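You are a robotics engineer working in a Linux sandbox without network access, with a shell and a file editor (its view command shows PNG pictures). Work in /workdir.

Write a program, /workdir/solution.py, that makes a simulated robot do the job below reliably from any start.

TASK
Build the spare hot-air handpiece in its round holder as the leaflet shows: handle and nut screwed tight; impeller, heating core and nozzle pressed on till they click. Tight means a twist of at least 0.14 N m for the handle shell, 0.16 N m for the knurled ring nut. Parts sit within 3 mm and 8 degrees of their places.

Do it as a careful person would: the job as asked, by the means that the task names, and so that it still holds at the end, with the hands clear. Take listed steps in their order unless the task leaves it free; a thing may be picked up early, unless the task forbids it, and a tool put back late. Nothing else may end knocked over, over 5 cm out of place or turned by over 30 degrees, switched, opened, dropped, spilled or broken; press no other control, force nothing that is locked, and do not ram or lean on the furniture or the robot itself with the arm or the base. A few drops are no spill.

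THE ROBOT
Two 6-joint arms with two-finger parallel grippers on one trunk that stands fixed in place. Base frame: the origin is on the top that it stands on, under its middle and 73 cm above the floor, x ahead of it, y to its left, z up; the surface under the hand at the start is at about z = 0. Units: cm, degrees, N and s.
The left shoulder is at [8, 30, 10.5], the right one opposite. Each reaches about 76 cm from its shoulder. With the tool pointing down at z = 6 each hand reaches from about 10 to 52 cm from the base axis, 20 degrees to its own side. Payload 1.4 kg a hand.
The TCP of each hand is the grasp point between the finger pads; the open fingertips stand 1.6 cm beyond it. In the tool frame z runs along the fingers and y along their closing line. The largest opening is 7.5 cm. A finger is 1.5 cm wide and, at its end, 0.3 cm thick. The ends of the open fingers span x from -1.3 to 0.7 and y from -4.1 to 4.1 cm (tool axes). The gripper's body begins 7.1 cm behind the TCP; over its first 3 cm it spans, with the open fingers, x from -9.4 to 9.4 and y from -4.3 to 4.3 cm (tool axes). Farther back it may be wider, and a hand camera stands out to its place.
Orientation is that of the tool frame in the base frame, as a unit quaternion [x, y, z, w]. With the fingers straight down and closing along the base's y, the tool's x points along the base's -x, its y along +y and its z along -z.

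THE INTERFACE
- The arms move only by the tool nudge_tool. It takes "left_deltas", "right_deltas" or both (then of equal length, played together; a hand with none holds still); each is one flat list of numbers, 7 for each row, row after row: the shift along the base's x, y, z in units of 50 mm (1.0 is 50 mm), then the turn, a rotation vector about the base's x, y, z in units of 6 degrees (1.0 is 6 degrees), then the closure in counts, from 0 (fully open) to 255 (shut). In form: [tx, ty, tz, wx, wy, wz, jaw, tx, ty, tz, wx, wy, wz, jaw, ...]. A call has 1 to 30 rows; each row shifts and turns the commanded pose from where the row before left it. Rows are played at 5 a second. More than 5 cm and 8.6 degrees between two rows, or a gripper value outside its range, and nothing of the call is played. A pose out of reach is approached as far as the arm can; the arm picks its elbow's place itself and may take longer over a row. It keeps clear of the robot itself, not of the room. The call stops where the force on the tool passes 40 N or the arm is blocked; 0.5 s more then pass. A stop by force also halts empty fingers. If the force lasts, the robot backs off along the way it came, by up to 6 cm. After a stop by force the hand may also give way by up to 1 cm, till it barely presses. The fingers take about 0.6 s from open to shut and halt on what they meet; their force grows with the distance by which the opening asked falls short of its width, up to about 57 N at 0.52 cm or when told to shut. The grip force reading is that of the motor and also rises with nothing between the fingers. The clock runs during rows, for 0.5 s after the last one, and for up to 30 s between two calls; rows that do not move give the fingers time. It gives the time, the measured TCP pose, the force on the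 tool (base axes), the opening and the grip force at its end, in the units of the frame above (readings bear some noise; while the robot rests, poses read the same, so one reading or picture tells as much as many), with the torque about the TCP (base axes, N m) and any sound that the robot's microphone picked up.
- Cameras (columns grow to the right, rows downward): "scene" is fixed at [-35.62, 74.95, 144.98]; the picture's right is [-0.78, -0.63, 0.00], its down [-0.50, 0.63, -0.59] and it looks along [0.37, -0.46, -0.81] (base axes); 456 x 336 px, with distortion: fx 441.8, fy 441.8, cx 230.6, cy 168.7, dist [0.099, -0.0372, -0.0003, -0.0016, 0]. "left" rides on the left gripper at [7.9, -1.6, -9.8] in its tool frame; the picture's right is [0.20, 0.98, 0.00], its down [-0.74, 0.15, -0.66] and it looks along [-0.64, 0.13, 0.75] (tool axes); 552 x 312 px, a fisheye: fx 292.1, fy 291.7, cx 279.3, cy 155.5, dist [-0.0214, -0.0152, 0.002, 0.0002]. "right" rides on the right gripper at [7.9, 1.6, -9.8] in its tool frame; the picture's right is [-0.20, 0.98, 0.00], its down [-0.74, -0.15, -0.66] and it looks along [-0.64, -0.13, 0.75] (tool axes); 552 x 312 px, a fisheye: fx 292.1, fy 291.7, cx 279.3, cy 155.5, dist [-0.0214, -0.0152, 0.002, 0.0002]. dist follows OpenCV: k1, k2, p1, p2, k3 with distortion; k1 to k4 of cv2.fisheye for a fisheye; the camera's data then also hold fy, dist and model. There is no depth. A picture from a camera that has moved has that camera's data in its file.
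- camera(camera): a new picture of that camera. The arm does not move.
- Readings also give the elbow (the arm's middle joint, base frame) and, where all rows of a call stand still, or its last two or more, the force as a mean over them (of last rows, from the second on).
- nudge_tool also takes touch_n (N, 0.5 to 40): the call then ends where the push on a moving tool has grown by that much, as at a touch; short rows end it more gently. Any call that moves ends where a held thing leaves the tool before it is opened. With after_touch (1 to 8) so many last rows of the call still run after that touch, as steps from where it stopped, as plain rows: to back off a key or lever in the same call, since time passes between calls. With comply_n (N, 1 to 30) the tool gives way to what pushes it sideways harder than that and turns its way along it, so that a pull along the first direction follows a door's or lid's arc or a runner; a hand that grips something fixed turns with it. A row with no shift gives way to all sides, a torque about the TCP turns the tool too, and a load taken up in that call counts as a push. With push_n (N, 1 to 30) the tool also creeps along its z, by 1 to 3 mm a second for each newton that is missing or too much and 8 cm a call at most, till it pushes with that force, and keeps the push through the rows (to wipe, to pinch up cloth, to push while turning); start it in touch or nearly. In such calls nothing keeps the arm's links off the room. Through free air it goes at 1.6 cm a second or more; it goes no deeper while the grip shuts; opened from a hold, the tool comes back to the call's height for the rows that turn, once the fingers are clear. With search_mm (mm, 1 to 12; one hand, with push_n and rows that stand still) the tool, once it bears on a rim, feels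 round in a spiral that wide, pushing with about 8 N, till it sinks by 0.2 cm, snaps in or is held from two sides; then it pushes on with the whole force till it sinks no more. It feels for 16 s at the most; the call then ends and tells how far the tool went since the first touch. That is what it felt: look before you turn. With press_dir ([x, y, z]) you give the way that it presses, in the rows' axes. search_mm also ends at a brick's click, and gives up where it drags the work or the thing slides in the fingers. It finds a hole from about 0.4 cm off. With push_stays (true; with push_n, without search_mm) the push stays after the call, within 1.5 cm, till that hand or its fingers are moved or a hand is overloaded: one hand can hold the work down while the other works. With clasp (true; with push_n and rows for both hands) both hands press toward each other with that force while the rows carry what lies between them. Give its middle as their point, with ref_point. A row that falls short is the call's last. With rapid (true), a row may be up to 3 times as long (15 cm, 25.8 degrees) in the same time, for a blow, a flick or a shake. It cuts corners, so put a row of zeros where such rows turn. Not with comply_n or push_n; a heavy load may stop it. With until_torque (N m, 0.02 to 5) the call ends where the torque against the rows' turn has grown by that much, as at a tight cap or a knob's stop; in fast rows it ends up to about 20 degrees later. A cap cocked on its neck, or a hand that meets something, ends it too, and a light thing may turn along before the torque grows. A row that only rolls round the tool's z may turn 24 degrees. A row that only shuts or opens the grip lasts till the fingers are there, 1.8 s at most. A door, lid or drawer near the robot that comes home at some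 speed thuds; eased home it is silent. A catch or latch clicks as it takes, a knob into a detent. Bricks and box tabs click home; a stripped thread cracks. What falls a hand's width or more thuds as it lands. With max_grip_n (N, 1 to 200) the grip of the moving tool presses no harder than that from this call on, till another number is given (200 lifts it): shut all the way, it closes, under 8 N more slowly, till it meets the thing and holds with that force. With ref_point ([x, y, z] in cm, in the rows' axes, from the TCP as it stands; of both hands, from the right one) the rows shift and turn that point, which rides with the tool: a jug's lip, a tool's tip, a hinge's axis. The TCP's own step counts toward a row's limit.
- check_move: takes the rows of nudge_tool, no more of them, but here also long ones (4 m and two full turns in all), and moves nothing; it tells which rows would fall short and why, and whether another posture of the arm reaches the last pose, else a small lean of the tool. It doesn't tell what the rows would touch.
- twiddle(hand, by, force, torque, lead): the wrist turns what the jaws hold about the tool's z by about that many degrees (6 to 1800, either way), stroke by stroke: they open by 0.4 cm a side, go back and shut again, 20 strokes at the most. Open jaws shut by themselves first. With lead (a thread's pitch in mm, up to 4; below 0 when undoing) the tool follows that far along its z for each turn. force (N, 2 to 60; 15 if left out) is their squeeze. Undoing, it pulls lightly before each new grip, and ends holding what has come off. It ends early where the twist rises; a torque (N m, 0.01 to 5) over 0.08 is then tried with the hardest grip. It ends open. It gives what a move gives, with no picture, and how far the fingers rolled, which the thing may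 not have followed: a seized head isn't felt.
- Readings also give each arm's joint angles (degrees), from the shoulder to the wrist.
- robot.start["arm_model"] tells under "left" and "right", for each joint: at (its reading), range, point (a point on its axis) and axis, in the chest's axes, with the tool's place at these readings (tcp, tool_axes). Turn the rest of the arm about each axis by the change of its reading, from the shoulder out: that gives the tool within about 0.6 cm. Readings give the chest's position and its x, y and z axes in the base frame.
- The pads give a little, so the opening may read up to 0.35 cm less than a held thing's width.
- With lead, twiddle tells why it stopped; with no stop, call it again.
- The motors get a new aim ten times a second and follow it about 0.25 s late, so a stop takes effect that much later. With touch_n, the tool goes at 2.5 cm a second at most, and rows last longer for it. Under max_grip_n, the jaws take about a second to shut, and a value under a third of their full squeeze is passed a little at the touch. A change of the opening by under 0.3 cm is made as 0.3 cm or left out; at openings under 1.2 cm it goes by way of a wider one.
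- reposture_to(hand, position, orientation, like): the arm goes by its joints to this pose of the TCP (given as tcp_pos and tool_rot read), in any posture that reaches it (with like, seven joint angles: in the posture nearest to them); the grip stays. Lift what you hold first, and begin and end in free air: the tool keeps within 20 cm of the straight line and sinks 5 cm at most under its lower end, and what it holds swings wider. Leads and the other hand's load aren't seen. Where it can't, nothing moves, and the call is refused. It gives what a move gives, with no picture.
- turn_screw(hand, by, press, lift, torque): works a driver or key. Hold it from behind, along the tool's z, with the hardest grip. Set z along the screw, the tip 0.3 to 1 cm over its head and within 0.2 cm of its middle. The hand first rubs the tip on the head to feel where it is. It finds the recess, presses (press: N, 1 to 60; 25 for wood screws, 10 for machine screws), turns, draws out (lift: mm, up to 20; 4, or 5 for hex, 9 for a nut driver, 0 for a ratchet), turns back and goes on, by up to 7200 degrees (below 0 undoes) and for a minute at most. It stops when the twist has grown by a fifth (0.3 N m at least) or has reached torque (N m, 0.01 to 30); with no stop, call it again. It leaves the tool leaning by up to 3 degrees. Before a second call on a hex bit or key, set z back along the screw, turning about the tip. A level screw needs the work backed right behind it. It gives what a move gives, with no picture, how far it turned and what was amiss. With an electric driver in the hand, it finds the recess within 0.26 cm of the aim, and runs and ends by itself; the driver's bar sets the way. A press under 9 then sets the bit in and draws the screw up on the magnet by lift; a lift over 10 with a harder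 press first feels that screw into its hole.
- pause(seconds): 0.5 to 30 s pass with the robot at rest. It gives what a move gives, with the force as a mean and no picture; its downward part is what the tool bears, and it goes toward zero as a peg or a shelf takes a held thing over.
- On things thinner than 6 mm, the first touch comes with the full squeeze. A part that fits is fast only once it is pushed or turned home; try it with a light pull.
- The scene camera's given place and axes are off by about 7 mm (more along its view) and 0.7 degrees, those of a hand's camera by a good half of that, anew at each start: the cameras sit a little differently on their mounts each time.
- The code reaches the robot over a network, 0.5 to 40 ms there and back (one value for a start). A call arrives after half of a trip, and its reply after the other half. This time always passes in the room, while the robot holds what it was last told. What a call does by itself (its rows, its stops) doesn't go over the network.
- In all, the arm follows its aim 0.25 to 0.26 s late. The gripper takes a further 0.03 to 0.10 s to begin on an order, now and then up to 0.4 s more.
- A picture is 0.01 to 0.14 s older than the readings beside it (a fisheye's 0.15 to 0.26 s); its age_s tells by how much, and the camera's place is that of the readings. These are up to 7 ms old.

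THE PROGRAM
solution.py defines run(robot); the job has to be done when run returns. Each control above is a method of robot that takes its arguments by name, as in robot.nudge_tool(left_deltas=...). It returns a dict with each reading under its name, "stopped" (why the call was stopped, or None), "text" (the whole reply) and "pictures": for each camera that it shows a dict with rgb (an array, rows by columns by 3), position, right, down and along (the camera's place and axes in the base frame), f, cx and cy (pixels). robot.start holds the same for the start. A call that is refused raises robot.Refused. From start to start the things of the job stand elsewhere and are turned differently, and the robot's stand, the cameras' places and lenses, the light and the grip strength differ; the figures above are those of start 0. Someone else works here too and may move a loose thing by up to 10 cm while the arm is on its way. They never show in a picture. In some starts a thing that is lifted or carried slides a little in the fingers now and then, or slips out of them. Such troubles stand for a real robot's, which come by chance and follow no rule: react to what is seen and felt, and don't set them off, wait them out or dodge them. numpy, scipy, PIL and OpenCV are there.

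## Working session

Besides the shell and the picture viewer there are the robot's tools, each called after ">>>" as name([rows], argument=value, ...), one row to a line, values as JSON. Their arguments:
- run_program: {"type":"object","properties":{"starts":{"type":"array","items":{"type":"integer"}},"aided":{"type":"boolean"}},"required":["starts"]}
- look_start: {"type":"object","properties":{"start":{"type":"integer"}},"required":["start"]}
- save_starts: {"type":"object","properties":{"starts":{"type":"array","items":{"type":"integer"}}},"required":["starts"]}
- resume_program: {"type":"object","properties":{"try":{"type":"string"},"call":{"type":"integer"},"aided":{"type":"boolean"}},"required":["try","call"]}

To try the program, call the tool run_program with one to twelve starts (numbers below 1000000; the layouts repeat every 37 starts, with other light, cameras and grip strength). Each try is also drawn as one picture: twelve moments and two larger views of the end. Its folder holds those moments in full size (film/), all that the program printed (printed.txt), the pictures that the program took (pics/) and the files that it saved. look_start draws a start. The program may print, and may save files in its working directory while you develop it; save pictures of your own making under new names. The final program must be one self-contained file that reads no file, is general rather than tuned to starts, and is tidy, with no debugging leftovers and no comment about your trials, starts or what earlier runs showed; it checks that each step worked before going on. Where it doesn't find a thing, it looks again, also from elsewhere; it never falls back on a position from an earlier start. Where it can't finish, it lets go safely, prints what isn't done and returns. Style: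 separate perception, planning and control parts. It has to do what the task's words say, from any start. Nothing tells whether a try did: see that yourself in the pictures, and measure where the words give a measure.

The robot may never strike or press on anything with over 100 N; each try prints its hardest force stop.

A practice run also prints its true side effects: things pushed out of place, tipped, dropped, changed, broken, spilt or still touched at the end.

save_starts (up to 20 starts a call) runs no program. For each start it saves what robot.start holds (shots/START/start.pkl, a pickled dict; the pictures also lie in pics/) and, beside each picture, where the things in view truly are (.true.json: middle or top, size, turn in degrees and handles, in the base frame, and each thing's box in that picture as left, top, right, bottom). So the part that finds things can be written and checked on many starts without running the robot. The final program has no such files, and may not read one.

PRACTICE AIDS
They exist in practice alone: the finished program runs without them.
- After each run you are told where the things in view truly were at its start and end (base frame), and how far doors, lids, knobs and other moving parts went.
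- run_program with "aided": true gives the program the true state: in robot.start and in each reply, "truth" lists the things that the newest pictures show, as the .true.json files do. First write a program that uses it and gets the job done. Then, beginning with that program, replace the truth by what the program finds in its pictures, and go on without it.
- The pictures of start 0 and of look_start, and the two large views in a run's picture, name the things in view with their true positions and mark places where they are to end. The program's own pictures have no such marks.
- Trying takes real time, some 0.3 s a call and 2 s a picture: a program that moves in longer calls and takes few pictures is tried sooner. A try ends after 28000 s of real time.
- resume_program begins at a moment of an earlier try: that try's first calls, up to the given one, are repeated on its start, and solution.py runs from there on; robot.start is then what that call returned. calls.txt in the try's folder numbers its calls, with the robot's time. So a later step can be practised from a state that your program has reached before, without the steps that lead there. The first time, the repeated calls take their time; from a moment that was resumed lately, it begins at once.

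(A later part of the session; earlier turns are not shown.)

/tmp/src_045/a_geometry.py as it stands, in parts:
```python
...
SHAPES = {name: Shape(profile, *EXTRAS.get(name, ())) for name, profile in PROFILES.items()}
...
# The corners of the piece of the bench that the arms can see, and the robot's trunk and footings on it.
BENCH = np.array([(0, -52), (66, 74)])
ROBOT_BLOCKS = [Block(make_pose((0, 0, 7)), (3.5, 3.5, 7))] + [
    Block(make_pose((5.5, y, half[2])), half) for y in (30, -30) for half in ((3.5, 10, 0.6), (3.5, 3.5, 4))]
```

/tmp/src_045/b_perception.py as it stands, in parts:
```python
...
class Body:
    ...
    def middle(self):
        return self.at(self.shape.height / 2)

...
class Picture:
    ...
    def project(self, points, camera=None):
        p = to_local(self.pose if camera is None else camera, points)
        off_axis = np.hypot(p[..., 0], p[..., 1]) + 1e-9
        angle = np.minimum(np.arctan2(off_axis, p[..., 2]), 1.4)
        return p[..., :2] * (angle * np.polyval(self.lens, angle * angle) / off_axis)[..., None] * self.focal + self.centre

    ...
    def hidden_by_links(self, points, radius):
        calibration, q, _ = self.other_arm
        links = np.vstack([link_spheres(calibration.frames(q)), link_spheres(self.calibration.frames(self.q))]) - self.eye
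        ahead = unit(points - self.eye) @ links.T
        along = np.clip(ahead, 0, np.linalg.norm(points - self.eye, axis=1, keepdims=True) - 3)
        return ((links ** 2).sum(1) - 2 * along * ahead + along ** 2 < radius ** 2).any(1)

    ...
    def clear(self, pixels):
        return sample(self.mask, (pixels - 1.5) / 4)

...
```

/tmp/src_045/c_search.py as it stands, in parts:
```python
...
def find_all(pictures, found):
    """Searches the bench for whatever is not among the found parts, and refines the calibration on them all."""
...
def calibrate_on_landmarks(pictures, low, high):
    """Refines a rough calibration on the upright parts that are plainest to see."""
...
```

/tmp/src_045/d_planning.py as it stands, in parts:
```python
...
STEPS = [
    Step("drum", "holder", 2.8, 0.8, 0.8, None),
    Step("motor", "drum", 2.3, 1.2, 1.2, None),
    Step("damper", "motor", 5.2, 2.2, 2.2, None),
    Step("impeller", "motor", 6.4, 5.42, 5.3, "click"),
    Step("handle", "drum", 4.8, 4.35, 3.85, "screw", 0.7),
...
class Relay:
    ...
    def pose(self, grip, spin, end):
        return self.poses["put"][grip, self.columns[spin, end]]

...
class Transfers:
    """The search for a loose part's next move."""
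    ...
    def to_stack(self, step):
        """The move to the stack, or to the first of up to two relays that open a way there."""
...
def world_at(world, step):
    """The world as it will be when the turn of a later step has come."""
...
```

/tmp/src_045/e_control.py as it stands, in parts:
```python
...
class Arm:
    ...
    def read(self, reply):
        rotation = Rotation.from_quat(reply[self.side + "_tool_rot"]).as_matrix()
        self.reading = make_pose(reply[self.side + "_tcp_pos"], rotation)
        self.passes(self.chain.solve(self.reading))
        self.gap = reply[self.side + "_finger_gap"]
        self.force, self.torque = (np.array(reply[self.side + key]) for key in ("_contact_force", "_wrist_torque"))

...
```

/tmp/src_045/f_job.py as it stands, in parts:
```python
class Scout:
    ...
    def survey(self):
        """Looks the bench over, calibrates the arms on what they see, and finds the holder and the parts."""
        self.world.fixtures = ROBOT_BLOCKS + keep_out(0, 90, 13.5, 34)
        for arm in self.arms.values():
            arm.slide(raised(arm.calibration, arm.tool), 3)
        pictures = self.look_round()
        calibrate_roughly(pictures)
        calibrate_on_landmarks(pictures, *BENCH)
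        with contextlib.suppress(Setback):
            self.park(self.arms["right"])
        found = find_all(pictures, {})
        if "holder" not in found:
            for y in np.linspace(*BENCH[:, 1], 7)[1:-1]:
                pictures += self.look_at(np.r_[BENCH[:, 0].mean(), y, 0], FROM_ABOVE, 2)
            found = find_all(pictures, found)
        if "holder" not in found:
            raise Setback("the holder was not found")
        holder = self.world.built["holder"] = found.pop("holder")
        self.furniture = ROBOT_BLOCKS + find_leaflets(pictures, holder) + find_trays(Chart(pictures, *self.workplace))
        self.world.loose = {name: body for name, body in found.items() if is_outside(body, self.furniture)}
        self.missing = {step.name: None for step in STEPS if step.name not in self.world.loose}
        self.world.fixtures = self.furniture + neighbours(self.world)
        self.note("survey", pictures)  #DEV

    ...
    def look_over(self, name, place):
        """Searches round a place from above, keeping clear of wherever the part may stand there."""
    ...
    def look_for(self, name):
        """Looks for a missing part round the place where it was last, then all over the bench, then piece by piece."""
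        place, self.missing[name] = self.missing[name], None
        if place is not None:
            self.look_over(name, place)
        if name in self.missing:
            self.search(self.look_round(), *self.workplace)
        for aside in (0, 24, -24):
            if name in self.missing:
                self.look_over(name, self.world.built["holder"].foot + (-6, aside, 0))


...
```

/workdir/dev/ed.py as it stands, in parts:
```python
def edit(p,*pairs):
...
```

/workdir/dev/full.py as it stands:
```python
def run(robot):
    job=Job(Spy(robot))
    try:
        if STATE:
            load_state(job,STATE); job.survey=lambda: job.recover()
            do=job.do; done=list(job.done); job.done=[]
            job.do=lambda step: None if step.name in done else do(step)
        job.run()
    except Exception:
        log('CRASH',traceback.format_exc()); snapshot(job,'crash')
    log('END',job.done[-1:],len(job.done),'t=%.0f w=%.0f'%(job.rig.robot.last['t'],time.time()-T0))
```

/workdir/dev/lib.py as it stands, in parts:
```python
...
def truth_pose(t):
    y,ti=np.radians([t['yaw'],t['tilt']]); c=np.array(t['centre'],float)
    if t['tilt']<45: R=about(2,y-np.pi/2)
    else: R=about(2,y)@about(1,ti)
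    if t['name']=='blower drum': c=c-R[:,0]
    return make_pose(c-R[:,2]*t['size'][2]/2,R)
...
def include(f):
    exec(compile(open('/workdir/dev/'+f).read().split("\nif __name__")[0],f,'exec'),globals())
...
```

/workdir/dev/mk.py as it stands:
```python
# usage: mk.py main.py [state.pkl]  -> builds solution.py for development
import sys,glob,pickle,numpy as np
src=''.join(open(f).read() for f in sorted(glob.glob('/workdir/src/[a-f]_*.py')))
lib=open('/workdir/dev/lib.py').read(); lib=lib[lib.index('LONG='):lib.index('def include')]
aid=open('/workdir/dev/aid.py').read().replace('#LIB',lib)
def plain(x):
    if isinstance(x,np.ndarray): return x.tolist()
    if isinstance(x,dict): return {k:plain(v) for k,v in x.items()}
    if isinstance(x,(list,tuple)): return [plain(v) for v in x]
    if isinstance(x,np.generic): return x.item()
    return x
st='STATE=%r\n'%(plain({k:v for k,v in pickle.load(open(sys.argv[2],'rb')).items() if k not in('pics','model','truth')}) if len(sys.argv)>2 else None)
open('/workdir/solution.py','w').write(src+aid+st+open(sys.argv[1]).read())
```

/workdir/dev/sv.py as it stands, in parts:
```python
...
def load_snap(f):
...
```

```bash
cd /workdir; export OMP_NUM_THREADS=1 OPENBLAS_NUM_THREADS=1; head -2 runs/048_start33/log.txt | cut -c1-200; head -8 dev/t29.py; cat > /tmp/cov.py <<'E'
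exec(open('/workdir/dev/lib.py').read()); include()
exec(open('/workdir/dev/sv.py').read())
st,cal,pics,W=load_snap('/workdir/runs/048_start33/s*survey.pkl')
xs=np.arange(-10,72,4.); ys=np.arange(-56,79,4.)
P=np.array([(x,y,1.5) for x in xs for y in ys])
n=sum((p.clear(p.project(P))>0.5)&~p.hidden_by_links(P,0.5)&(np.linalg.norm(P-p.eye,axis=1)<55) for p in pics).reshape(len(xs),len(ys))
print('     '+''.join('%3d'%y if i%2==0 else '   ' for i,y in enumerate(ys))[::1])
for x,r in zip(xs,n): print('%4d '%x+''.join('%3d'%v for v in r))
E
python /tmp/cov.py 2>&1 | tail -25
```

```text
75 t=141 w=132 survey holder [26.7  -1.18 -0.01] missing ['nut'] furniture 8
    impeller z 0.00 tilt 0.0/0 err [-12.3  -0.6   0. ] | insulator z 0.00 tilt 0.0/0 err [-12.7  -2.7   0. ] | sleeve z 0.01 tilt 0.2/0 err [-11.1  -3.1   0.1] | barrel z -0.00 tilt 0.0/0 err [-15.2  
exec(open('/workdir/dev/lib.py').read()); include('sv.py')
LIM=[0]
_init=Outline.__init__
def init(self,picture,body,others=()):
    _init(self,picture,body,others)
    if LIM[0] and body.parent is picture and self.count:
        eye,s,p=to_local(body.pose,picture.eye),body.shape,self.points; eye=eye.reshape(3)
        if 0<eye[2]-s.height<LIM[0]*np.hypot(*eye[:2]):
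Traceback (most recent call last):
  File "/tmp/cov.py", line 1, in <module>
    exec(open('/workdir/dev/lib.py').read()); include()
                                              ~~~~~~~^^
TypeError: include() missing 1 required positional argument: 'f'
```

```bash
cd /workdir; export OMP_NUM_THREADS=1 OPENBLAS_NUM_THREADS=1; sed -i '1,2d' /tmp/cov.py; sed -i "1i exec(open('/workdir/dev/lib.py').read()); include('sv.py')" /tmp/cov.py; python /tmp/cov.py 2>&1 | tail -25; grep -n "class Chart" -A42 src/c_search.py | cut -c1-160
```

```text
     -56   -48   -40   -32   -24   -16    -8     0     8    16    24    32    40    48    56    64    72   
 -10   2  3  2  2  2  3  3  4  5  5  4  4  4  4  2  4  3  3  3  3  3  1  1  0  1  1  1  2  2  1  1  1  1  1
  -6   3  3  2  3  3  3  3  4  5  5  6  4  4  4  6  6  4  4  4  5  5  4  3  2  2  1  2  2  3  2  2  1  1  1
  -2   4  4  3  3  3  3  4  6  7  6  6  5  6  5  6  6  5  5  5  6  5  5  2  2  2  3  2  2  3  3  2  2  2  2
   2   4  4  3  3  4  3  5  6  9  7  7  6  6  6  9  7  5  5  7  9  7  3  1  3  3  2  3  3  4  3  3  3  3  3
   6   6  4  2  3  3  4  0  2 10  9  7  8  6  8 10  8  7  6  7  7  8  1  1  3  3  3  3  3  4  3  4  3  3  2
  10   6  5  3  3  3  4  5  6  8  7  6  7  7  8  9  8  7  6  6  6  9  9  7  4  4  3  4  4  5  6  4  4  3  3
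  14   7  6  3  3  3  4  5  6  7  5  6  8  8  9  9  9  7  8  7  6  7  7  7  3  2  2  4  4  7  6  4  4  4  3
  18   7  7  5  3  3  5  4  5  5  6  7 10 10 10 10  9 10  8  8  8  7  6  6  5  3  5  4  4  6  5  4  4  4  4
  22   7  8  8  5  4  4  4  6  7  7  9 11 11 11 10 12 10  8  8  9  7  8  5  5  4  5  6  6  8  6  4  5  4  4
  26   6  9  9  7  6  5  5  7  7 10 12 12 10 10  9 10 10 10  9  8  8  8  6  6  6  5  8  9  6  6  5  5  4  4
  30   6  7  9  8  9  8  9 10 11 13 13 13 11 10  8  7  8 11 13 11 11  8  6  7  9  7  8  7  6  6  5  3  3  4
  34   5  6  6  7 10 10  9 11 14 13 13 12 10  8  7  8 10 11 12 13 13 10  9  9 10  9  7  7  6  6  5  4  3  3
  38   5  5  7  8  8  9  9 12 12 12 12  9  7  8 11  9  9  9 11 11  9  8  8  7  7  6  6  7  7  6  6  6  4  3
  42   5  5  6  6  5  7  6  8  9  9 11  8  9 10 12  9 10 10 10  9  9  7  5  7  6  7  7  5  5  5  5  6  5  4
  46   5  5  6  4  4  5  5  6  7  7  6  9 10 10 12  9 10  9  8 10  8  7  6  6  6  5  6  5  5  5  5  6  4  3
  50   5  5  5  4  6  5  5  5  7  6  6  7 10 11 13 12 10  9  7  7  7  6  6  5  5  5  4  5  5  5  5  5  5  2
  54   5  6  6  6  5  5  5  6  6  6  6  6  9 12 14 13  9  8  5  6  7  5  4  5  5  5  4  4  6  6  4  5  3  1
  58   4  4  5  4  6  5  5  5  7  6  5  6  5 10 11  9  6  5  5  4  6  7  5  5  5  5  3  4  4  4  3  3  2  2
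  62   4  3  3  4  5  5  6  6  6  5  4  5  5  6  4  5  6  5  3  3  7  6  6  5  4  6  3  2  3  2  2  2  1  0
  66   3  1  3  3  4  5  4  4  4  4  3  3  3  4  3  3  4  2  3  3  5  4  5  5  4  4  3  1  1  2  1  1  0  0
  70   1  1  2  2  3  3  3  2  2  2  2  2  2  1  2  2  2  2  2  2  2  2  2  2  3  2  2  1  1  1  0  0  0  0
68:class Chart:
69-    """A piece of the bench in level layers, each with the level edges (as doubled angles) that the pictures agree on."""
70-
71-    CELL, LAYER, LAYERS = 0.2, 0.4, 34
72-
73-    def __init__(self, pictures, low, high):
74-        self.low, size = np.array(low, float), np.ceil(np.subtract(high, low) / self.CELL).astype(int)
75-        self.layers = [np.zeros((size[1], size[0], 3), np.float32) for _ in range(self.LAYERS)]
76-        for picture in pictures:
77-            height, below = picture.eye[2], picture.eye[:2]
78-            flat, pitch = self.laid_flat(picture)
79-            for layer, level in zip(self.layers, np.arange(0, height - 8, self.LAYER)):
80-                stretch = height / (height - level) / pitch
81-                offset = (self.low - below) * stretch + (len(flat) - 1) / 2
82-                layer += cv2.warpAffine(flat, np.c_[np.eye(2) * stretch * self.CELL, offset], tuple(size),
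83-                                        flags=cv2.INTER_LINEAR | cv2.WARP_INVERSE_MAP)
84-        for n, layer in enumerate(self.layers):
85-            self.layers[n] = [layer[..., i] / (layer[..., 2] + 0.25) for i in (0, 1)]
86-
87-    @staticmethod
88-    def laid_flat(picture, reach=1.5, count=75, zoom=8):
89-        """The picture's edges as if it showed the bench alone, times a weight, and that weight; and the size of a pixel."""
90-        height = picture.eye[2]
91-        ticks = (np.arange(count) - (count - 1) / 2) * 2 * reach / count
92-        offsets = np.dstack(np.meshgrid(ticks, ticks) + (-np.ones((count, count)),))
93-        pixels = cv2.resize(picture.project(picture.eye + offsets * height), None, fx=zoom, fy=zoom)
94-        nearness = cv2.resize(np.minimum(30 / height / np.linalg.norm(offsets, axis=2), 1.2) ** 3, None, fx=zoom, fy=zoom)
95-        weight = (picture.clear(pixels) * nearness)[..., None].astype(np.float32)
96-        return np.dstack([edge_field(picture.colours(pixels), 1.0) * weight, weight]), 2 * reach * height / count / zoom
97-
98-    def response(self, points, tangents):
99-        """For each place on the chart, how well edges through these points lie on its edges when they are moved there."""
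100-        total = np.zeros_like(self.layers[0][0])
101-        rows, columns = total.shape
102-        cells = np.round(points / (self.CELL, self.CELL, self.LAYER)).astype(int)
103-        for (dx, dy, level), angle in zip(cells, -double_angle(unit(tangents[:, :2])).astype(np.float32) / len(points)):
104-            target = total[max(-dy, 0):max(rows - dy, 0), max(-dx, 0):max(columns - dx, 0)]
105-            target = target[:rows - abs(dy), :columns - abs(dx)]
106-            for layer, share in zip(self.layers[min(max(level, 0), self.LAYERS - 1)], angle):
107-                target += layer[max(dy, 0):, max(dx, 0):][:target.shape[0], :target.shape[1]] * share
108-        return total
109-
110-    def peaks(self, poses, points, tangents, count):
```

```bash
cd /workdir; export OMP_NUM_THREADS=1 OPENBLAS_NUM_THREADS=1; cat > /tmp/ortho.py <<'E'
exec(open('/workdir/dev/lib.py').read()); include('sv.py')
st,cal,pics,W=load_snap('/workdir/runs/048_start33/s*survey.pkl')
xs=np.arange(20,-24,-0.12); ys=np.arange(55,-55,-0.12)
X,Y=np.meshgrid(xs,ys,indexing='ij'); P=np.stack([X,Y,0*X],-1).reshape(-1,3)
best=np.zeros(len(P)); img=np.zeros((len(P),3),np.uint8)
for p in pics:
    u=p.project(P); d=P-p.eye; w=p.clear(u)*(p.eye[2]/np.linalg.norm(d,axis=1))**3/np.linalg.norm(d,axis=1)*~p.hidden_by_links(P,0.5)
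    m=w>best; ui=np.clip(u[m].round().astype(int),0,(551,311)); img[m]=p.rgb[ui[:,1],ui[:,0]]; best[m]=w[m]
img=img.reshape(len(xs),len(ys),3)[...,::-1].copy()
px=lambda x,y:(int((55-y)/0.12),int((20-x)/0.12))
for b in ROBOT_BLOCKS: c=b.pose[:3,3]; cv2.rectangle(img,px(c[0]+b.half[0],c[1]+b.half[1]),px(c[0]-b.half[0],c[1]-b.half[1]),(0,0,255),1)
for x in (10,0,-10,-20): cv2.putText(img,str(x),(2,px(x,0)[1]+4),0,0.4,(255,255,0),1)
cv2.imwrite('/tmp/o.png',img)
E
python /tmp/ortho.py
```

```text
Traceback (most recent call last):
  File "/tmp/ortho.py", line 7, in <module>
    u=p.project(P); d=P-p.eye; w=p.clear(u)*(p.eye[2]/np.linalg.norm(d,axis=1))**3/np.linalg.norm(d,axis=1)*~p.hidden_by_links(P,0.5)
                                 ~~~~~~~^^^
  File "/workdir/src/b_perception.py", line 177, in clear
    return sample(self.mask, (pixels - 1.5) / 4)
  File "/workdir/src/b_perception.py", line 208, in sample
    values = cv2.remap(image, grid, None, cv2.INTER_LINEAR, borderMode=cv2.BORDER_REPLICATE)
cv2.error: OpenCV(4.12.0) /io/opencv/modules/imgproc/src/imgwarp.cpp:1713: error: (-215:Assertion failed) dst.cols < SHRT_MAX && dst.rows < SHRT_MAX && src.cols < SHRT_MAX && src.rows < SHRT_MAX in function 'remap'
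```

View /tmp/o.png

```text
The path /tmp/o.png does not exist. Please provide a valid path.
```

```bash
cd /workdir; export OMP_NUM_THREADS=1 OPENBLAS_NUM_THREADS=1; sed -i 's/w=p.clear(u)\*/w=p.clear(u.reshape(len(xs),len(ys),2)).ravel()*/' /tmp/ortho.py; python /tmp/ortho.py
```

```text
(no output)
```

View /tmp/o.png

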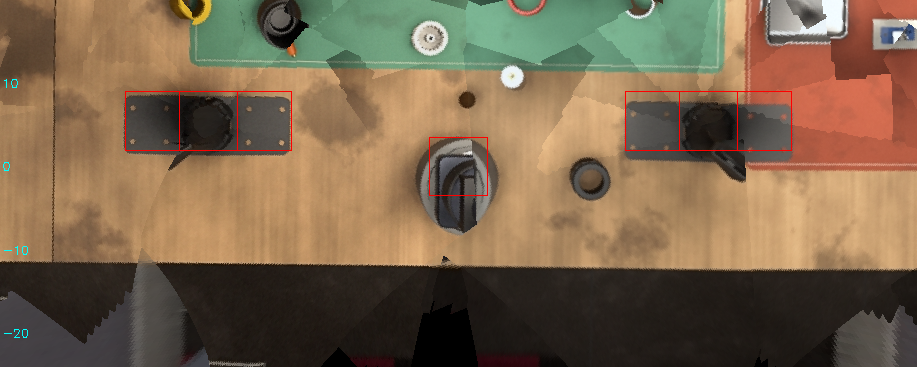

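```bash
cd /workdir; grep -n "def calibrate_on_landmarks" -A24 src/c_search.py | cut -c1-170; grep -n "def find_trays" -A14 src/c_search.py | cut -c1-170; grep -n "def plan_set_down" -A16 src/d_planning.py | cut -c1-170; grep -n "def free_spots\|def spots" -A18 src/d_planning.py | cut -c1-170
```

```text
357:def calibrate_on_landmarks(pictures, low, high):
358-    """Refines a rough calibration on the upright parts that are plainest to see."""
359-    chart, landmarks = Chart(pictures, low, high), []
360-    for name in SHAPES:
361-        landmarks += [on_bench(turned_right(pictures, Body(name, pose)))
362-                      for worth, _, pose in proposals(pictures, chart, name, [(0, 0)], 1) if worth > 0.3]
363-    adjust(pictures, landmarks, widths=(5, 4, 3, 2, 1.5, 1), calibrate=True, play=1.5)
364-    return landmarks
365-
366-
367-def find_leaflets(pictures, holder):
368-    """The leaflets on their stands behind the holder and to its sides: where a sheet's width of paper begins."""
369-    xs, ys = holder.foot[0] + np.arange(0, 32, 0.5), holder.foot[1] + np.arange(-85, 60, 0.5)
370-    colours = colours_at(pictures, box_corners(xs, ys, [0])[:, None]).reshape(len(xs), len(ys), 3)
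371-    white = colours_at(pictures, to_world(holder.pose, box_corners((-2.5, 0, 2.5), (-4.3, 4.3), [PLATE_TOP]))[None])[0]
372-    bright = colours[..., 0] > white[0] - 0.3
373-    paper = np.clip(1.3 - np.linalg.norm((colours - white)[..., 1:], axis=2) / 0.25, 0, 1) * bright
374-    ticks, headings, responses = np.arange(-25, 25.1, 0.5), np.arange(-18, 18.1, 1.5) * DEG, []
375-    for rotation in about(2, headings):
376-        depth, side, _ = (box_corners(ticks, ticks, [0]) @ rotation).T.reshape(3, len(ticks), -1)
377-        sheet = (depth > 0) & (depth < 2) & (np.abs(side) < LEAFLET_HALF[1])
378-        round_it = (depth > -1.5) & (depth < 2) & (np.abs(side) < LEAFLET_HALF[1] + 3) & ~sheet
379-        responses.append(cv2.filter2D(paper, -1, sheet / sheet.sum() - round_it / round_it.sum()))
380-    best, leaflets = np.max(responses, 0), []
381-    while best.max() > 0.4:
390:def find_trays(chart):
391-    """The scrap tray, if it is on the chart: the one thing of the neighbour's that stands among the parts."""
392-    corners = box_corners((-1, 1), (-1, 1), [2])[[0, 1, 3, 2]] * TRAY_HALF
393-    sides, share = np.roll(corners, -1, 0) - corners, np.linspace(0.15, 0.85, 12)[:, None, None]
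394-    headings = make_pose(rotation=about(2, np.arange(0, 180, 5) * DEG))
395-    responses, poses = chart.peaks(headings, np.vstack(corners + share * sides), np.tile(sides, (len(share), 1)), 1)
396-    return [Block(shifted(pose, TRAY_HALF * EZ), TRAY_HALF + 0.2) for pose in poses[responses > 0.4]]
465:def plan_set_down(world, calibration, name, grip):
466-    """Tool poses, best first, that set a part with this grip down on the bench, or just above it."""
467-    lean = min(0.6 * np.arctan(2 * SHAPES[name].radius_at(0, 0.3) / SHAPES[name].height), 30 * DEG)
468-    tilts, gap = np.r_[0, lean / 2, lean, lying_tilt(name)], open_gap(name)
469-    rests = np.array([SPINS[::2, None] @ resting(name, tilt) @ SPINS for tilt in tilts])
470-    tools = make_pose(np.reshape(free_spots(world, name, 6), (-1, 1, 1, 1, 3))) @ rests @ grip
471-    lifts = np.maximum(0.2 - lowest_fingertip(tools, gap), 0)
472-    tools = shifted(tools, lifts[..., None] * EZ)
473-    costs = bench_costs(world, calibration, name, tools, gap) + np.array([0, 8, 16, 5])[:, None, None] + 10 * lifts
474-    return tools[np.isfinite(costs)][np.argsort(costs[np.isfinite(costs)])]
475-
476-
477-def world_at(world, step):
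478-    """The world as it will be when the turn of a later step has come."""
479-    later = World()
480-    later.fixtures, later.built, later.loose = world.fixtures, dict(world.built), dict(world.loose)
481-    for earlier in STEPS[:STEPS.index(step)]:
359:def free_spots(world, name, count=4):
360-    """Places on the bench near the holder where there is room to set a part down."""
361-    holder = world.built["holder"].foot
362-    grid = holder + box_corners(np.arange(-19, 12, 2), np.arange(-26, 27, 2), [0])
363-    room = [np.hypot(*(grid - body.middle)[:, :2].T) - body.shape.reach for body in world.bodies if body.name != name]
364-    room = np.min(room + [block.distance(grid + h * EZ) - 1 for block in world.fixtures for h in (2, 10)], 0)
365-    worth = np.minimum(room, 9) - 0.12 * np.linalg.norm(grid - holder * (0.9, 0.5, 0), axis=1)
366-    worth[room < SHAPES[name].reach + 1] = -np.inf
367-    spots = []
368-    while len(spots) < count and np.isfinite(worth.max()):
369-        spots.append(grid[worth.argmax()])
370-        worth[np.linalg.norm(grid - spots[-1], axis=1) < 10] = -np.inf
371-    return spots
372-
373-
374-class Relay:
375-    """A part set down on a free spot, standing or lying, so that it can be taken again with another grip or hand."""
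376-
377-    def __init__(self, world, calibrations, name, spot, lying):
```

```bash
cd /workdir; export OMP_NUM_THREADS=1 OPENBLAS_NUM_THREADS=1; cat > /tmp/e4.py <<'E'
exec(open('dev/ed.py').read())
edit('a_geometry.py',('BENCH = np.array([(0, -52), (66, 74)])','BENCH = np.array([(-11, -52), (66, 74)])'))
edit('f_job.py',
('calibrate_on_landmarks(pictures, *BENCH)','calibrate_on_landmarks(pictures, (0, BENCH[0, 1]), BENCH[1])'),
('''        for aside in (0, 24, -24):
            if name in self.missing:
                self.look_over(name, self.world.built["holder"].foot + (-6, aside, 0))''',
'''        for ahead, aside in itertools.product((-6, -26, 14), (0, 24, -24)):
            if name in self.missing:
                self.look_over(name, self.world.built["holder"].foot + (ahead, aside, 0))'''))
E
python /tmp/e4.py; cat > dev/t30.py <<'E'
exec(open('/workdir/dev/lib.py').read()); include('sv.py')
import sys,time
for f in sys.argv[1:]:
    st,cal,pics,W=load_snap(f+'/s*survey.pkl'); t=time.time()
    found=find_all(pics,{})
    T=st['truth']; E={n:(b.middle-(lambda P:P[:3,3]+P[:3,2]*b.shape.height/2)(truth_pose(T[n])))[:2] for n,b in found.items() if n in T}
    m=np.median(list(E.values()),0)
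    print(f,'missing',[n for n in SHAPES if n not in found],'wrong',{n:(found[n].middle.round(0)) for n,e in E.items() if np.linalg.norm(e-m)>1.5},'%.0fs'%(time.time()-t),flush=True)
    if '33' in f:
        W.loose['nut']=found['nut']; step=[s for s in STEPS if s.name=='nut'][0]
        p=Transfers(world_at(W,step),cal,'nut').to_stack(step); print(p.cost,p.side,p.early,p.skew)
E
(python dev/t30.py runs/048_start33 runs/045_start{94,95,96,97} > /tmp/a.txt 2>&1 &  python dev/t30.py runs/045_start{98,99,100,101,102} > /tmp/b.txt 2>&1; wait); cat /tmp/a.txt /tmp/b.txt
```

```text
runs/048_start33 missing [] wrong {} 42s
1.3383862094117283 left 0.0 0.0
runs/045_start94 missing [] wrong {} 43s
runs/045_start95 missing [] wrong {} 38s
runs/045_start96 missing [] wrong {} 40s
runs/045_start97 missing [] wrong {} 40s
runs/045_start98 missing [] wrong {} 42s
runs/045_start99 missing [] wrong {} 41s
runs/045_start100 missing [] wrong {} 40s
runs/045_start101 missing [] wrong {} 41s
runs/045_start102 missing [] wrong {} 39s
```

```bash
cd /workdir; cp -r src /tmp/src_048; python dev/mk.py dev/full.py; python -m py_compile solution.py && echo ok
```

```text
ok
```

>>> run_program(starts=[33,29,66,67,68,69,70,71,72,73], aided=true)

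```text
start 33: the program ran to its end; ended at 1494 s after 1042 calls; force stops 0; side effects: none; picture: runs/049_start33/film.png
truly, at the start (base frame, cm): blower drum middle [18.1, 21.1, 2.0], turned -66.0 degrees; blower motor middle [11.8, -6.9, 2.6], turned 53.0 degrees; yellow damper ring middle [20.7, 32.6, 1.4], turned -37.0 degrees; blue grip sleeve middle [38.3, 14.3, 2.5], turned 72.0 degrees; red trim ring middle [21.8, -8.2, 0.6], turned 98.0 degrees; mica sleeve middle [9.4, -1.1, 2.5], turned 7.0 degrees; steel barrel middle [23.6, -14.4, 3.7], turned 164.0 degrees; orange insulating ring middle [38.2, 1.5, 0.4], turned 159.0 degrees; perforated heat guard middle [22.0, -22.2, 1.6], turned -146.0 degrees; white impeller middle [16.7, 3.8, 0.7], turned -88.0 degrees; handle shell middle [45.1, 31.1, 2.3], turned 78.0 degrees; ceramic heating core middle [30.2, -19.7, 0.9], turned -7.0 degrees; knurled ring nut middle [0.5, -15.6, 1.4], turned 109.0 degrees; brass nozzle middle [39.9, -5.9, 1.1], turned 6.0 degrees; leaflet middle [55.4, -3.6, 13.3], turned -82.0 degrees; scrap tray middle [21.5, -41.5, 0.9], turned -90.0 degrees
truly, at the end (base frame, cm): blower drum middle [27.0, -1.0, 2.8], turned -92.0 degrees; blue grip sleeve middle [28.0, -1.0, 10.9], turned 43.0 degrees; red trim ring middle [28.0, -1.0, 14.0], turned 112.0 degrees; steel barrel middle [28.0, -1.1, 19.7], turned 163.0 degrees; perforated heat guard middle [28.0, -1.1, 19.3], turned -127.0 degrees; handle shell middle [28.0, -1.1, 10.4], turned -32.0 degrees; knurled ring nut middle [28.0, -1.1, 16.3], turned 83.0 degrees; brass nozzle middle [28.0, -1.1, 24.1], turned 21.0 degrees; scrap tray middle [21.5, -41.5, 0.9], turned -90.0 degrees; leaflet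 middle [44.4, -52.0, 13.3], turned -90.0 degrees; new blue charging board middle [18.0, -52.5, 1.8], turned -90.0 degrees; white rest block middle [18.0, -52.5, 0.7], turned -90.0 degrees; orange back cover middle [14.5, -62.5, 3.4], turned -90.0 degrees; leaflet middle [55.4, -3.6, 13.3], turned -82.0 degrees
Trying again, as there is no free way for the left arm.

start 29: the program ran to its end; ended at 1350 s after 912 calls; force stops 0; side effects: none; picture: runs/049_start29/film.png
truly, at the start (base frame, cm): blower drum middle [43.7, 24.9, 2.0], turned 170.0 degrees; blower motor middle [26.7, 54.4, 2.6], turned 57.0 degrees; yellow damper ring middle [36.9, 34.9, 1.4], turned 37.0 degrees; blue grip sleeve middle [37.6, 55.0, 2.5], turned 43.0 degrees; red trim ring middle [21.2, 44.0, 0.6], turned -51.0 degrees; mica sleeve middle [14.9, 26.6, 2.5], turned -137.0 degrees; steel barrel middle [28.9, 2.0, 3.7], turned 47.0 degrees; orange insulating ring middle [10.8, 16.5, 0.4], turned -1.0 degrees; perforated heat guard middle [37.8, 10.2, 1.6], turned -156.0 degrees; white impeller middle [9.4, 50.1, 0.7], turned -23.0 degrees; handle shell middle [54.0, 55.0, 2.3], turned 24.0 degrees; ceramic heating core middle [15.9, 33.2, 0.9], turned -28.0 degrees; knurled ring nut middle [45.1, 33.8, 1.4], turned 162.0 degrees; brass nozzle middle [27.5, -6.5, 1.1], turned -47.0 degrees; leaflet middle [49.6, -27.1, 13.3], turned -90.0 degrees; new blue charging board middle [23.0, -27.5, 1.8], turned -90.0 degrees
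truly, at the end (base frame, cm): blower drum middle [32.0, 24.0, 2.8], turned -92.0 degrees; blue grip sleeve middle [33.1, 23.9, 10.9], turned -17.0 degrees; red trim ring middle [33.0, 23.9, 14.0], turned -127.0 degrees; steel barrel middle [33.0, 23.9, 19.7], turned 76.0 degrees; perforated heat guard middle [33.0, 23.9, 19.3], turned -140.0 degrees; handle shell middle [33.0, 23.9, 10.4], turned 58.0 degrees; knurled ring nut middle [33.0, 23.9, 16.3], turned 149.0 degrees; brass nozzle middle [33.1, 23.9, 24.1], turned -168.0 degrees; orange back cover middle [19.5, -37.5, 3.4], turned -90.0 degrees; new blue charging board middle [23.0, -27.5, 1.8], turned -90.0 degrees; white rest block middle [23.0, -27.5, 0.7], turned -90.0 degrees; leaflet middle [49.6, -27.1, 13.3], turned -90.0 degrees; green round cell middle [24.2, -59.6, 3.7], turned -90.0 degrees; scrap tray middle [26.5, -16.5, 0.9], turned -90.0 degrees; green round cell middle [19.8, -59.6, 3.7], turned -90.0 degrees; wooden cell block middle [22.0, -64.0, 0.8], turned -90.0 degrees

start 66: the program ran to its end; ended at 1490 s after 973 calls; force stops 0; side effects: none; picture: runs/049_start66/film.png
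truly, at the start (base frame, cm): blower drum middle [43.7, 24.9, 2.0], turned 170.0 degrees; blower motor middle [26.7, 54.4, 2.6], turned 57.0 degrees; yellow damper ring middle [36.9, 34.9, 1.4], turned 37.0 degrees; blue grip sleeve middle [37.6, 55.0, 2.5], turned 43.0 degrees; red trim ring middle [21.2, 44.0, 0.6], turned -51.0 degrees; mica sleeve middle [14.9, 26.6, 2.5], turned -137.0 degrees; steel barrel middle [28.9, 2.0, 3.7], turned 47.0 degrees; orange insulating ring middle [10.8, 16.5, 0.4], turned -1.0 degrees; perforated heat guard middle [37.8, 10.2, 1.6], turned -156.0 degrees; white impeller middle [9.4, 50.1, 0.7], turned -23.0 degrees; handle shell middle [54.0, 55.0, 2.3], turned 24.0 degrees; ceramic heating core middle [15.9, 33.2, 0.9], turned -28.0 degrees; knurled ring nut middle [45.1, 33.8, 1.4], turned 162.0 degrees; brass nozzle middle [27.5, -6.5, 1.1], turned -47.0 degrees; leaflet middle [49.6, -27.1, 13.3], turned -90.0 degrees; new blue charging board middle [23.0, -27.5, 1.8], turned -90.0 degrees
truly, at the end (base frame, cm): blower drum middle [32.0, 24.0, 2.8], turned -92.0 degrees; blue grip sleeve middle [33.0, 23.9, 10.9], turned -16.0 degrees; red trim ring middle [33.0, 23.9, 14.0], turned -126.0 degrees; steel barrel middle [33.1, 23.9, 19.7], turned 93.0 degrees; perforated heat guard middle [33.0, 23.9, 19.3], turned -143.0 degrees; handle shell middle [33.0, 23.9, 10.4], turned 57.0 degrees; knurled ring nut middle [33.0, 23.9, 16.3], turned 144.0 degrees; brass nozzle middle [33.1, 23.9, 24.1], turned -148.0 degrees; orange back cover middle [19.5, -37.5, 3.4], turned -90.0 degrees; new blue charging board middle [23.0, -27.5, 1.8], turned -90.0 degrees; white rest block middle [23.0, -27.5, 0.7], turned -90.0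 degrees; leaflet middle [49.6, -27.1, 13.3], turned -90.0 degrees; scrap tray middle [26.5, -16.5, 0.9], turned -90.0 degrees; green round cell middle [24.2, -59.6, 3.7], turned -90.0 degrees; green round cell middle [19.8, -59.6, 3.7], turned -90.0 degrees; wooden cell block middle [22.0, -64.0, 0.8], turned -90.0 degrees
Trying again, as a part is not where it was.
Trying again, as the sleeve slipped out of the left hand.

start 67: the program ran to its end; ended at 1530 s after 1054 calls; force stops 0; side effects: none; picture: runs/049_start67/film.png
truly, at the start (base frame, cm): blower drum middle [43.2, 14.9, 2.0], turned -110.0 degrees; blower motor middle [55.7, 51.6, 2.6], turned -154.0 degrees; yellow damper ring middle [15.5, 41.6, 1.4], turned -162.0 degrees; blue grip sleeve middle [30.1, 57.5, 2.5], turned -78.0 degrees; red trim ring middle [43.4, 47.9, 0.6], turned -74.0 degrees; mica sleeve middle [35.8, 30.4, 2.5], turned 119.0 degrees; steel barrel middle [22.8, 1.5, 3.7], turned 100.0 degrees; orange insulating ring middle [23.9, 28.6, 0.4], turned 6.0 degrees; perforated heat guard middle [9.9, 8.5, 1.6], turned 42.0 degrees; white impeller middle [29.6, 45.4, 0.7], turned -118.0 degrees; handle shell middle [11.9, 53.5, 2.3], turned 66.0 degrees; ceramic heating core middle [40.0, -0.9, 0.9], turned 116.0 degrees; knurled ring nut middle [24.3, 13.3, 1.4], turned -177.0 degrees; brass nozzle middle [22.9, 20.9, 1.1], turned 6.0 degrees; leaflet middle [49.4, -27.0, 13.3], turned -90.0 degrees; new blue charging board middle [23.0, -27.5, 1.8], turned -90.0 degrees
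truly, at the end (base frame, cm): blower drum middle [32.0, 24.0, 2.8], turned -92.0 degrees; blue grip sleeve middle [33.0, 23.9, 10.9], turned -138.0 degrees; red trim ring middle [33.0, 23.9, 14.0], turned -113.0 degrees; steel barrel middle [33.0, 24.0, 19.7], turned 143.0 degrees; perforated heat guard middle [33.0, 24.0, 19.3], turned 74.0 degrees; handle shell middle [33.0, 23.9, 10.4], turned -31.0 degrees; knurled ring nut middle [33.0, 23.9, 16.3], turned -167.0 degrees; brass nozzle middle [33.0, 24.0, 24.1], turned -38.0 degrees; orange back cover middle [19.5, -37.5, 3.4], turned -90.0 degrees; new blue charging board middle [23.0, -27.5, 1.8], turned -90.0 degrees; white rest block middle [23.0, -27.5, 0.7], turned -90.0 degrees; leaflet middle [49.4, -27.0, 13.3], turned -90.0 degrees; scrap tray middle [26.5, -16.5, 0.9], turned -90.0 degrees; green round cell middle [24.2, -59.6, 3.7], turned -90.0 degrees; green round cell middle [19.8, -59.6, 3.7], turned -90.0 degrees; wooden cell block middle [22.0, -64.0, 0.8], turned -90.0 degrees
Trying again, as the motor sits too badly in the hand.
Trying again, as a part is not where it was.
Trying again, as the nozzle slipped out of the right hand.

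start 68: the program ran to its end; ended at 1391 s after 955 calls; force stops 0; side effects: none; picture: runs/049_start68/film.png
truly, at the start (base frame, cm): blower drum middle [36.1, 25.2, 2.0], turned -177.0 degrees; blower motor middle [33.2, 17.9, 2.6], turned -141.0 degrees; yellow damper ring middle [37.7, 34.1, 1.4], turned 71.0 degrees; blue grip sleeve middle [23.9, 27.5, 2.5], turned 6.0 degrees; red trim ring middle [24.7, -2.3, 0.6], turned 21.0 degrees; mica sleeve middle [16.0, -21.6, 2.5], turned 73.0 degrees; steel barrel middle [57.6, -19.0, 3.7], turned 136.0 degrees; orange insulating ring middle [44.1, -13.2, 0.4], turned 79.0 degrees; perforated heat guard middle [17.7, 2.2, 1.6], turned -34.0 degrees; white impeller middle [24.9, -9.6, 0.7], turned -88.0 degrees; handle shell middle [23.9, 38.6, 2.3], turned -133.0 degrees; ceramic heating core middle [37.2, -2.2, 0.9], turned 175.0 degrees; knurled ring nut middle [23.3, -17.6, 1.4], turned 180.0 degrees; brass nozzle middle [40.9, 5.5, 1.1], turned 66.0 degrees; scrap tray middle [26.5, -36.5, 0.9], turned -90.0 degrees; leaflet middle [49.4, -47.0, 13.3], turned -90.0 degrees
truly, at the end (base frame, cm): blower drum middle [32.0, 4.0, 2.8], turned -92.0 degrees; blue grip sleeve middle [33.0, 3.9, 10.9], turned -23.0 degrees; red trim ring middle [33.0, 4.0, 14.0], turned 22.0 degrees; steel barrel middle [33.0, 3.9, 19.7], turned -180.0 degrees; perforated heat guard middle [33.0, 3.9, 19.3], turned -3.0 degrees; handle shell middle [33.0, 3.9, 10.4], turned -108.0 degrees; knurled ring nut middle [33.0, 3.9, 16.3], turned -145.0 degrees; brass nozzle middle [33.0, 3.9, 24.1], turned 9.0 degrees; scrap tray middle [26.5, -36.5, 0.9], turned -90.0 degrees; new blue charging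 board middle [23.0, -47.5, 1.8], turned -90.0 degrees; white rest block middle [23.0, -47.5, 0.7], turned -90.0 degrees; leaflet middle [49.4, -47.0, 13.3], turned -90.0 degrees; orange back cover middle [19.5, -57.5, 3.4], turned -90.0 degrees; leaflet middle [57.7, 13.3, 13.3], turned -83.0 degrees
Trying again, as the core has shifted.

start 69: the program ran to its end; ended at 1442 s after 986 calls; force stops 0; side effects: none; picture: runs/049_start69/film.png
truly, at the start (base frame, cm): blower drum middle [17.3, 14.9, 2.0], turned 97.0 degrees; blower motor middle [37.5, 6.7, 2.6], turned -170.0 degrees; yellow damper ring middle [15.4, 23.7, 1.4], turned -157.0 degrees; blue grip sleeve middle [40.6, 18.8, 2.5], turned 92.0 degrees; red trim ring middle [30.3, -14.3, 0.6], turned 16.0 degrees; mica sleeve middle [27.6, -27.3, 2.5], turned 82.0 degrees; steel barrel middle [20.6, -7.6, 3.7], turned -129.0 degrees; orange insulating ring middle [31.1, 5.9, 0.4], turned -114.0 degrees; perforated heat guard middle [36.2, -26.6, 1.6], turned 130.0 degrees; white impeller middle [27.3, 29.2, 0.7], turned 169.0 degrees; handle shell middle [51.6, 24.1, 2.3], turned 118.0 degrees; ceramic heating core middle [26.3, -23.3, 0.9], turned 175.0 degrees; knurled ring nut middle [20.6, 3.9, 1.4], turned -62.0 degrees; brass nozzle middle [47.8, 2.7, 1.1], turned -28.0 degrees; scrap tray middle [26.5, -41.5, 0.9], turned -90.0 degrees; leaflet middle [49.8, -52.0, 13.3], turned -91.0 degrees
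truly, at the end (base frame, cm): blower drum middle [32.0, -1.0, 2.8], turned -92.0 degrees; blue grip sleeve middle [33.0, -1.0, 10.9], turned 92.0 degrees; red trim ring middle [33.0, -1.0, 14.0], turned 30.0 degrees; steel barrel middle [33.0, -1.1, 19.7], turned -115.0 degrees; perforated heat guard middle [33.1, -1.1, 19.3], turned 175.0 degrees; handle shell middle [33.0, -1.1, 10.4], turned -47.0 degrees; knurled ring nut middle [33.0, -1.1, 16.3], turned -101.0 degrees; brass nozzle middle [33.1, -1.1, 24.1], turned 132.0 degrees; scrap tray middle [26.5, -41.5, 0.9], turned -90.0 degrees; new blue charging board middle [23.0, -52.5, 1.8], turned -90.0 degrees; white rest block middle [23.0, -52.5, 0.7], turned -90.0 degrees; leaflet middle [49.8, -52.0, 13.3], turned -91.0 degrees; orange back cover middle [19.5, -62.5, 3.4], turned -90.0 degrees
Trying again, as a part is not where it was.

start 70: the program ran to its end; ended at 1660 s after 1087 calls; force stops 1, the hardest at 46 N; side effects: none; picture: runs/049_start70/film.png
truly, at the start (base frame, cm): blower drum middle [18.1, 21.1, 2.0], turned -66.0 degrees; blower motor middle [11.8, -6.9, 2.6], turned 53.0 degrees; yellow damper ring middle [20.7, 32.6, 1.4], turned -37.0 degrees; blue grip sleeve middle [38.3, 14.3, 2.5], turned 72.0 degrees; red trim ring middle [21.8, -8.2, 0.6], turned 98.0 degrees; mica sleeve middle [9.4, -1.1, 2.5], turned 7.0 degrees; steel barrel middle [23.6, -14.4, 3.7], turned 164.0 degrees; orange insulating ring middle [38.2, 1.5, 0.4], turned 159.0 degrees; perforated heat guard middle [22.0, -22.2, 1.6], turned -146.0 degrees; white impeller middle [16.7, 3.8, 0.7], turned -88.0 degrees; handle shell middle [45.1, 31.1, 2.3], turned 78.0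 degrees; ceramic heating core middle [30.2, -19.7, 0.9], turned -7.0 degrees; knurled ring nut middle [0.5, -15.6, 1.4], turned 109.0 degrees; brass nozzle middle [39.9, -5.9, 1.1], turned 6.0 degrees; leaflet middle [55.4, -3.6, 13.3], turned -82.0 degrees; scrap tray middle [21.5, -41.5, 0.9], turned -90.0 degrees
truly, at the end (base frame, cm): blower drum middle [27.0, -1.0, 2.8], turned -92.0 degrees; blue grip sleeve middle [28.0, -1.1, 10.9], turned 41.0 degrees; red trim ring middle [28.0, -1.1, 14.0], turned 66.0 degrees; steel barrel middle [28.0, -1.1, 19.7], turned -169.0 degrees; perforated heat guard middle [28.0, -1.1, 19.3], turned -132.0 degrees; handle shell middle [28.0, -1.1, 10.4], turned -34.0 degrees; knurled ring nut middle [28.0, -1.1, 16.3], turned 7.0 degrees; brass nozzle middle [28.0, -1.1, 24.1], turned 52.0 degrees; scrap tray middle [21.5, -41.5, 0.9], turned -90.0 degrees; leaflet middle [44.4, -52.0, 13.3], turned -90.0 degrees; new blue charging board middle [18.0, -52.5, 1.8], turned -90.0 degrees; white rest block middle [18.0, -52.5, 0.7], turned -90.0 degrees; orange back cover middle [14.5, -62.5, 3.4], turned -90.0 degrees; leaflet middle [55.4, -3.6, 13.3], turned -82.0 degrees
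Trying again, as the left hand's fingers met something.
Trying again, as the stack leans.
Trying again, as there is no free way for the left arm.
Trying again, as a part is not where it was.
Trying again, as the right arm was stopped on its way: stopped in row 17 (right hand): the force on the tool passed its limit at 46 N (the readings are from after the stop); the commanded pose is now the measured one.
Trying again, as the nozzle has shifted.

start 71: the program ran to its end; ended at 1354 s after 951 calls; force stops 0; side effects: none; picture: runs/049_start71/film.png
truly, at the start (base frame, cm): blower drum middle [12.9, 5.5, 2.0], turned 27.0 degrees; blower motor middle [26.7, -14.9, 2.6], turned 95.0 degrees; yellow damper ring middle [42.9, 3.6, 1.4], turned -109.0 degrees; blue grip sleeve middle [39.4, 17.2, 2.5], turned 122.0 degrees; red trim ring middle [13.6, 20.6, 0.6], turned -9.0 degrees; mica sleeve middle [36.5, -19.3, 2.5], turned 16.0 degrees; steel barrel middle [11.9, -18.3, 3.7], turned 41.0 degrees; orange insulating ring middle [29.9, 0.8, 0.4], turned 159.0 degrees; perforated heat guard middle [25.6, -24.4, 1.6], turned 154.0 degrees; white impeller middle [34.2, 9.7, 0.7], turned 133.0 degrees; handle shell middle [36.2, 27.5, 2.3], turned -17.0 degrees; ceramic heating core middle [19.9, -13.2, 0.9], turned -91.0 degrees; knurled ring nut middle [41.9, -6.0, 1.4], turned 115.0 degrees; brass nozzle middle [13.5, -9.5, 1.1], turned 12.0 degrees; scrap tray middle [26.5, -46.5, 0.9], turned -90.0 degrees; leaflet middle [49.4, -57.0, 13.3], turned -90.0 degrees
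truly, at the end (base frame, cm): blower drum middle [32.0, -6.0, 2.8], turned -92.0 degrees; blue grip sleeve middle [33.1, -6.1, 10.9], turned 107.0 degrees; red trim ring middle [33.1, -6.0, 14.0], turned -98.0 degrees; steel barrel middle [33.0, -6.1, 19.7], turned 115.0 degrees; perforated heat guard middle [33.0, -6.1, 19.3], turned 170.0 degrees; handle shell middle [33.0, -6.0, 10.4], turned -47.0 degrees; knurled ring nut middle [33.0, -6.0, 16.3], turned 167.0 degrees; brass nozzle middle [33.0, -6.1, 24.1], turned 60.0 degrees; scrap tray middle [26.5, -46.5, 0.9], turned -90.0 degrees; new blue charging board middle [23.0, -57.5, 1.8], turned -90.0 degrees; white rest block middle [23.0, -57.5, 0.7], turned -90.0 degrees; leaflet middle [49.4, -57.0, 13.3], turned -90.0 degrees; orange back cover middle [19.5, -67.5, 3.4], turned -90.0 degrees; ribbed zoom ring middle [23.5, 74.0, 1.0], turned -90.0 degrees

start 72: the program ran to its end; ended at 1413 s after 1008 calls; force stops 0; side effects: none; picture: runs/049_start72/film.png
truly, at the start (base frame, cm): blower drum middle [23.3, 2.1, 2.0], turned 73.0 degrees; blower motor middle [33.2, 12.4, 2.6], turned 70.0 degrees; yellow damper ring middle [14.7, 19.7, 1.4], turned 12.0 degrees; blue grip sleeve middle [42.9, 5.2, 2.5], turned -59.0 degrees; red trim ring middle [18.2, 10.5, 0.6], turned 83.0 degrees; mica sleeve middle [26.6, -30.7, 2.5], turned -171.0 degrees; steel barrel middle [19.0, -5.4, 3.7], turned -59.0 degrees; orange insulating ring middle [27.7, -18.0, 0.4], turned 79.0 degrees; perforated heat guard middle [16.9, -11.4, 1.6], turned -176.0 degrees; white impeller middle [34.6, -15.6, 0.7], turned -175.0 degrees; handle shell middle [37.2, 24.6, 2.3], turned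 92.0 degrees; ceramic heating core middle [41.3, -6.7, 0.9], turned 60.0 degrees; knurled ring nut middle [42.0, -23.9, 1.4], turned -58.0 degrees; brass nozzle middle [32.5, -23.0, 1.1], turned 50.0 degrees; scrap tray middle [26.5, -46.5, 0.9], turned -90.0 degrees; leaflet middle [49.4, -57.0, 13.3], turned -90.0 degrees
truly, at the end (base frame, cm): blower drum middle [32.0, -6.0, 2.8], turned -92.0 degrees; blue grip sleeve middle [33.1, -6.1, 10.9], turned -73.0 degrees; red trim ring middle [33.1, -6.1, 14.0], turned 38.0 degrees; steel barrel middle [33.1, -6.1, 19.7], turned -72.0 degrees; perforated heat guard middle [33.1, -6.1, 19.3], turned -145.0 degrees; handle shell middle [33.0, -6.1, 10.4], turned -61.0 degrees; knurled ring nut middle [33.0, -6.1, 16.3], turned 8.0 degrees; brass nozzle middle [33.1, -6.1, 24.1], turned 14.0 degrees; scrap tray middle [26.5, -46.5, 0.9], turned -90.0 degrees; new blue charging board middle [23.0, -57.5, 1.8], turned -90.0 degrees; white rest block middle [23.0, -57.5, 0.7], turned -90.0 degrees; leaflet middle [49.4, -57.0, 13.3], turned -90.0 degrees; orange back cover middle [19.5, -67.5, 3.4], turned -90.0 degrees

start 73: the program ran to its end; ended at 1403 s after 915 calls; force stops 0; side effects: none; picture: runs/049_start73/film.png
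truly, at the start (base frame, cm): blower drum middle [24.5, 25.6, 2.0], turned -23.0 degrees; blower motor middle [25.3, 46.5, 2.6], turned 60.0 degrees; yellow damper ring middle [42.3, 34.2, 1.4], turned -79.0 degrees; blue grip sleeve middle [13.6, 51.9, 2.5], turned -20.0 degrees; red trim ring middle [49.3, 64.1, 0.6], turned 139.0 degrees; mica sleeve middle [20.2, 53.8, 2.5], turned -57.0 degrees; steel barrel middle [22.1, 12.3, 3.7], turned -72.0 degrees; orange insulating ring middle [25.5, 3.6, 0.4], turned -151.0 degrees; perforated heat guard middle [32.9, 10.0, 1.6], turned -94.0 degrees; white impeller middle [22.2, 65.8, 0.7], turned -59.0 degrees; handle shell middle [43.1, 54.7, 2.3], turned 173.0 degrees; ceramic heating core middle [28.8, 57.3, 0.9], turned 24.0 degrees; knurled ring nut middle [35.3, 45.7, 1.4], turned -51.0 degrees; brass nozzle middle [47.0, 23.8, 1.1], turned 41.0 degrees; leaflet middle [50.1, -17.2, 13.3], turned -89.0 degrees; orange back cover middle [19.5, -27.5, 3.4], turned -90.0 degrees
truly, at the end (base frame, cm): blower drum middle [32.0, 34.0, 2.8], turned -92.0 degrees; blue grip sleeve middle [33.1, 34.0, 10.9], turned -97.0 degrees; red trim ring middle [33.0, 33.9, 14.0], turned 123.0 degrees; steel barrel middle [33.1, 34.0, 19.7], turned -27.0 degrees; perforated heat guard middle [33.1, 34.0, 19.3], turned -53.0 degrees; handle shell middle [33.0, 33.9, 10.4], turned -31.0 degrees; knurled ring nut middle [33.0, 34.0, 16.3], turned -48.0 degrees; brass nozzle middle [33.1, 33.9, 24.1], turned -158.0 degrees; orange back cover middle [19.5, -27.5, 3.4], turned -90.0 degrees; green round cell middle [24.2, -49.6, 3.7], turned -90.0 degrees; green round cell middle [19.8, -49.6, 3.7], turned -90.0 degrees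; wooden cell block middle [22.0, -54.0, 0.8], turned -90.0 degrees; new blue charging board middle [23.0, -17.5, 1.8], turned -90.0 degrees; white rest block middle [23.0, -17.5, 0.7], turned -90.0 degrees; green round cell middle [19.8, -58.4, 3.7], turned -90.0 degrees; yellow cell spacer middle [6.5, -48.0, 1.1], turned -90.0 degrees
```

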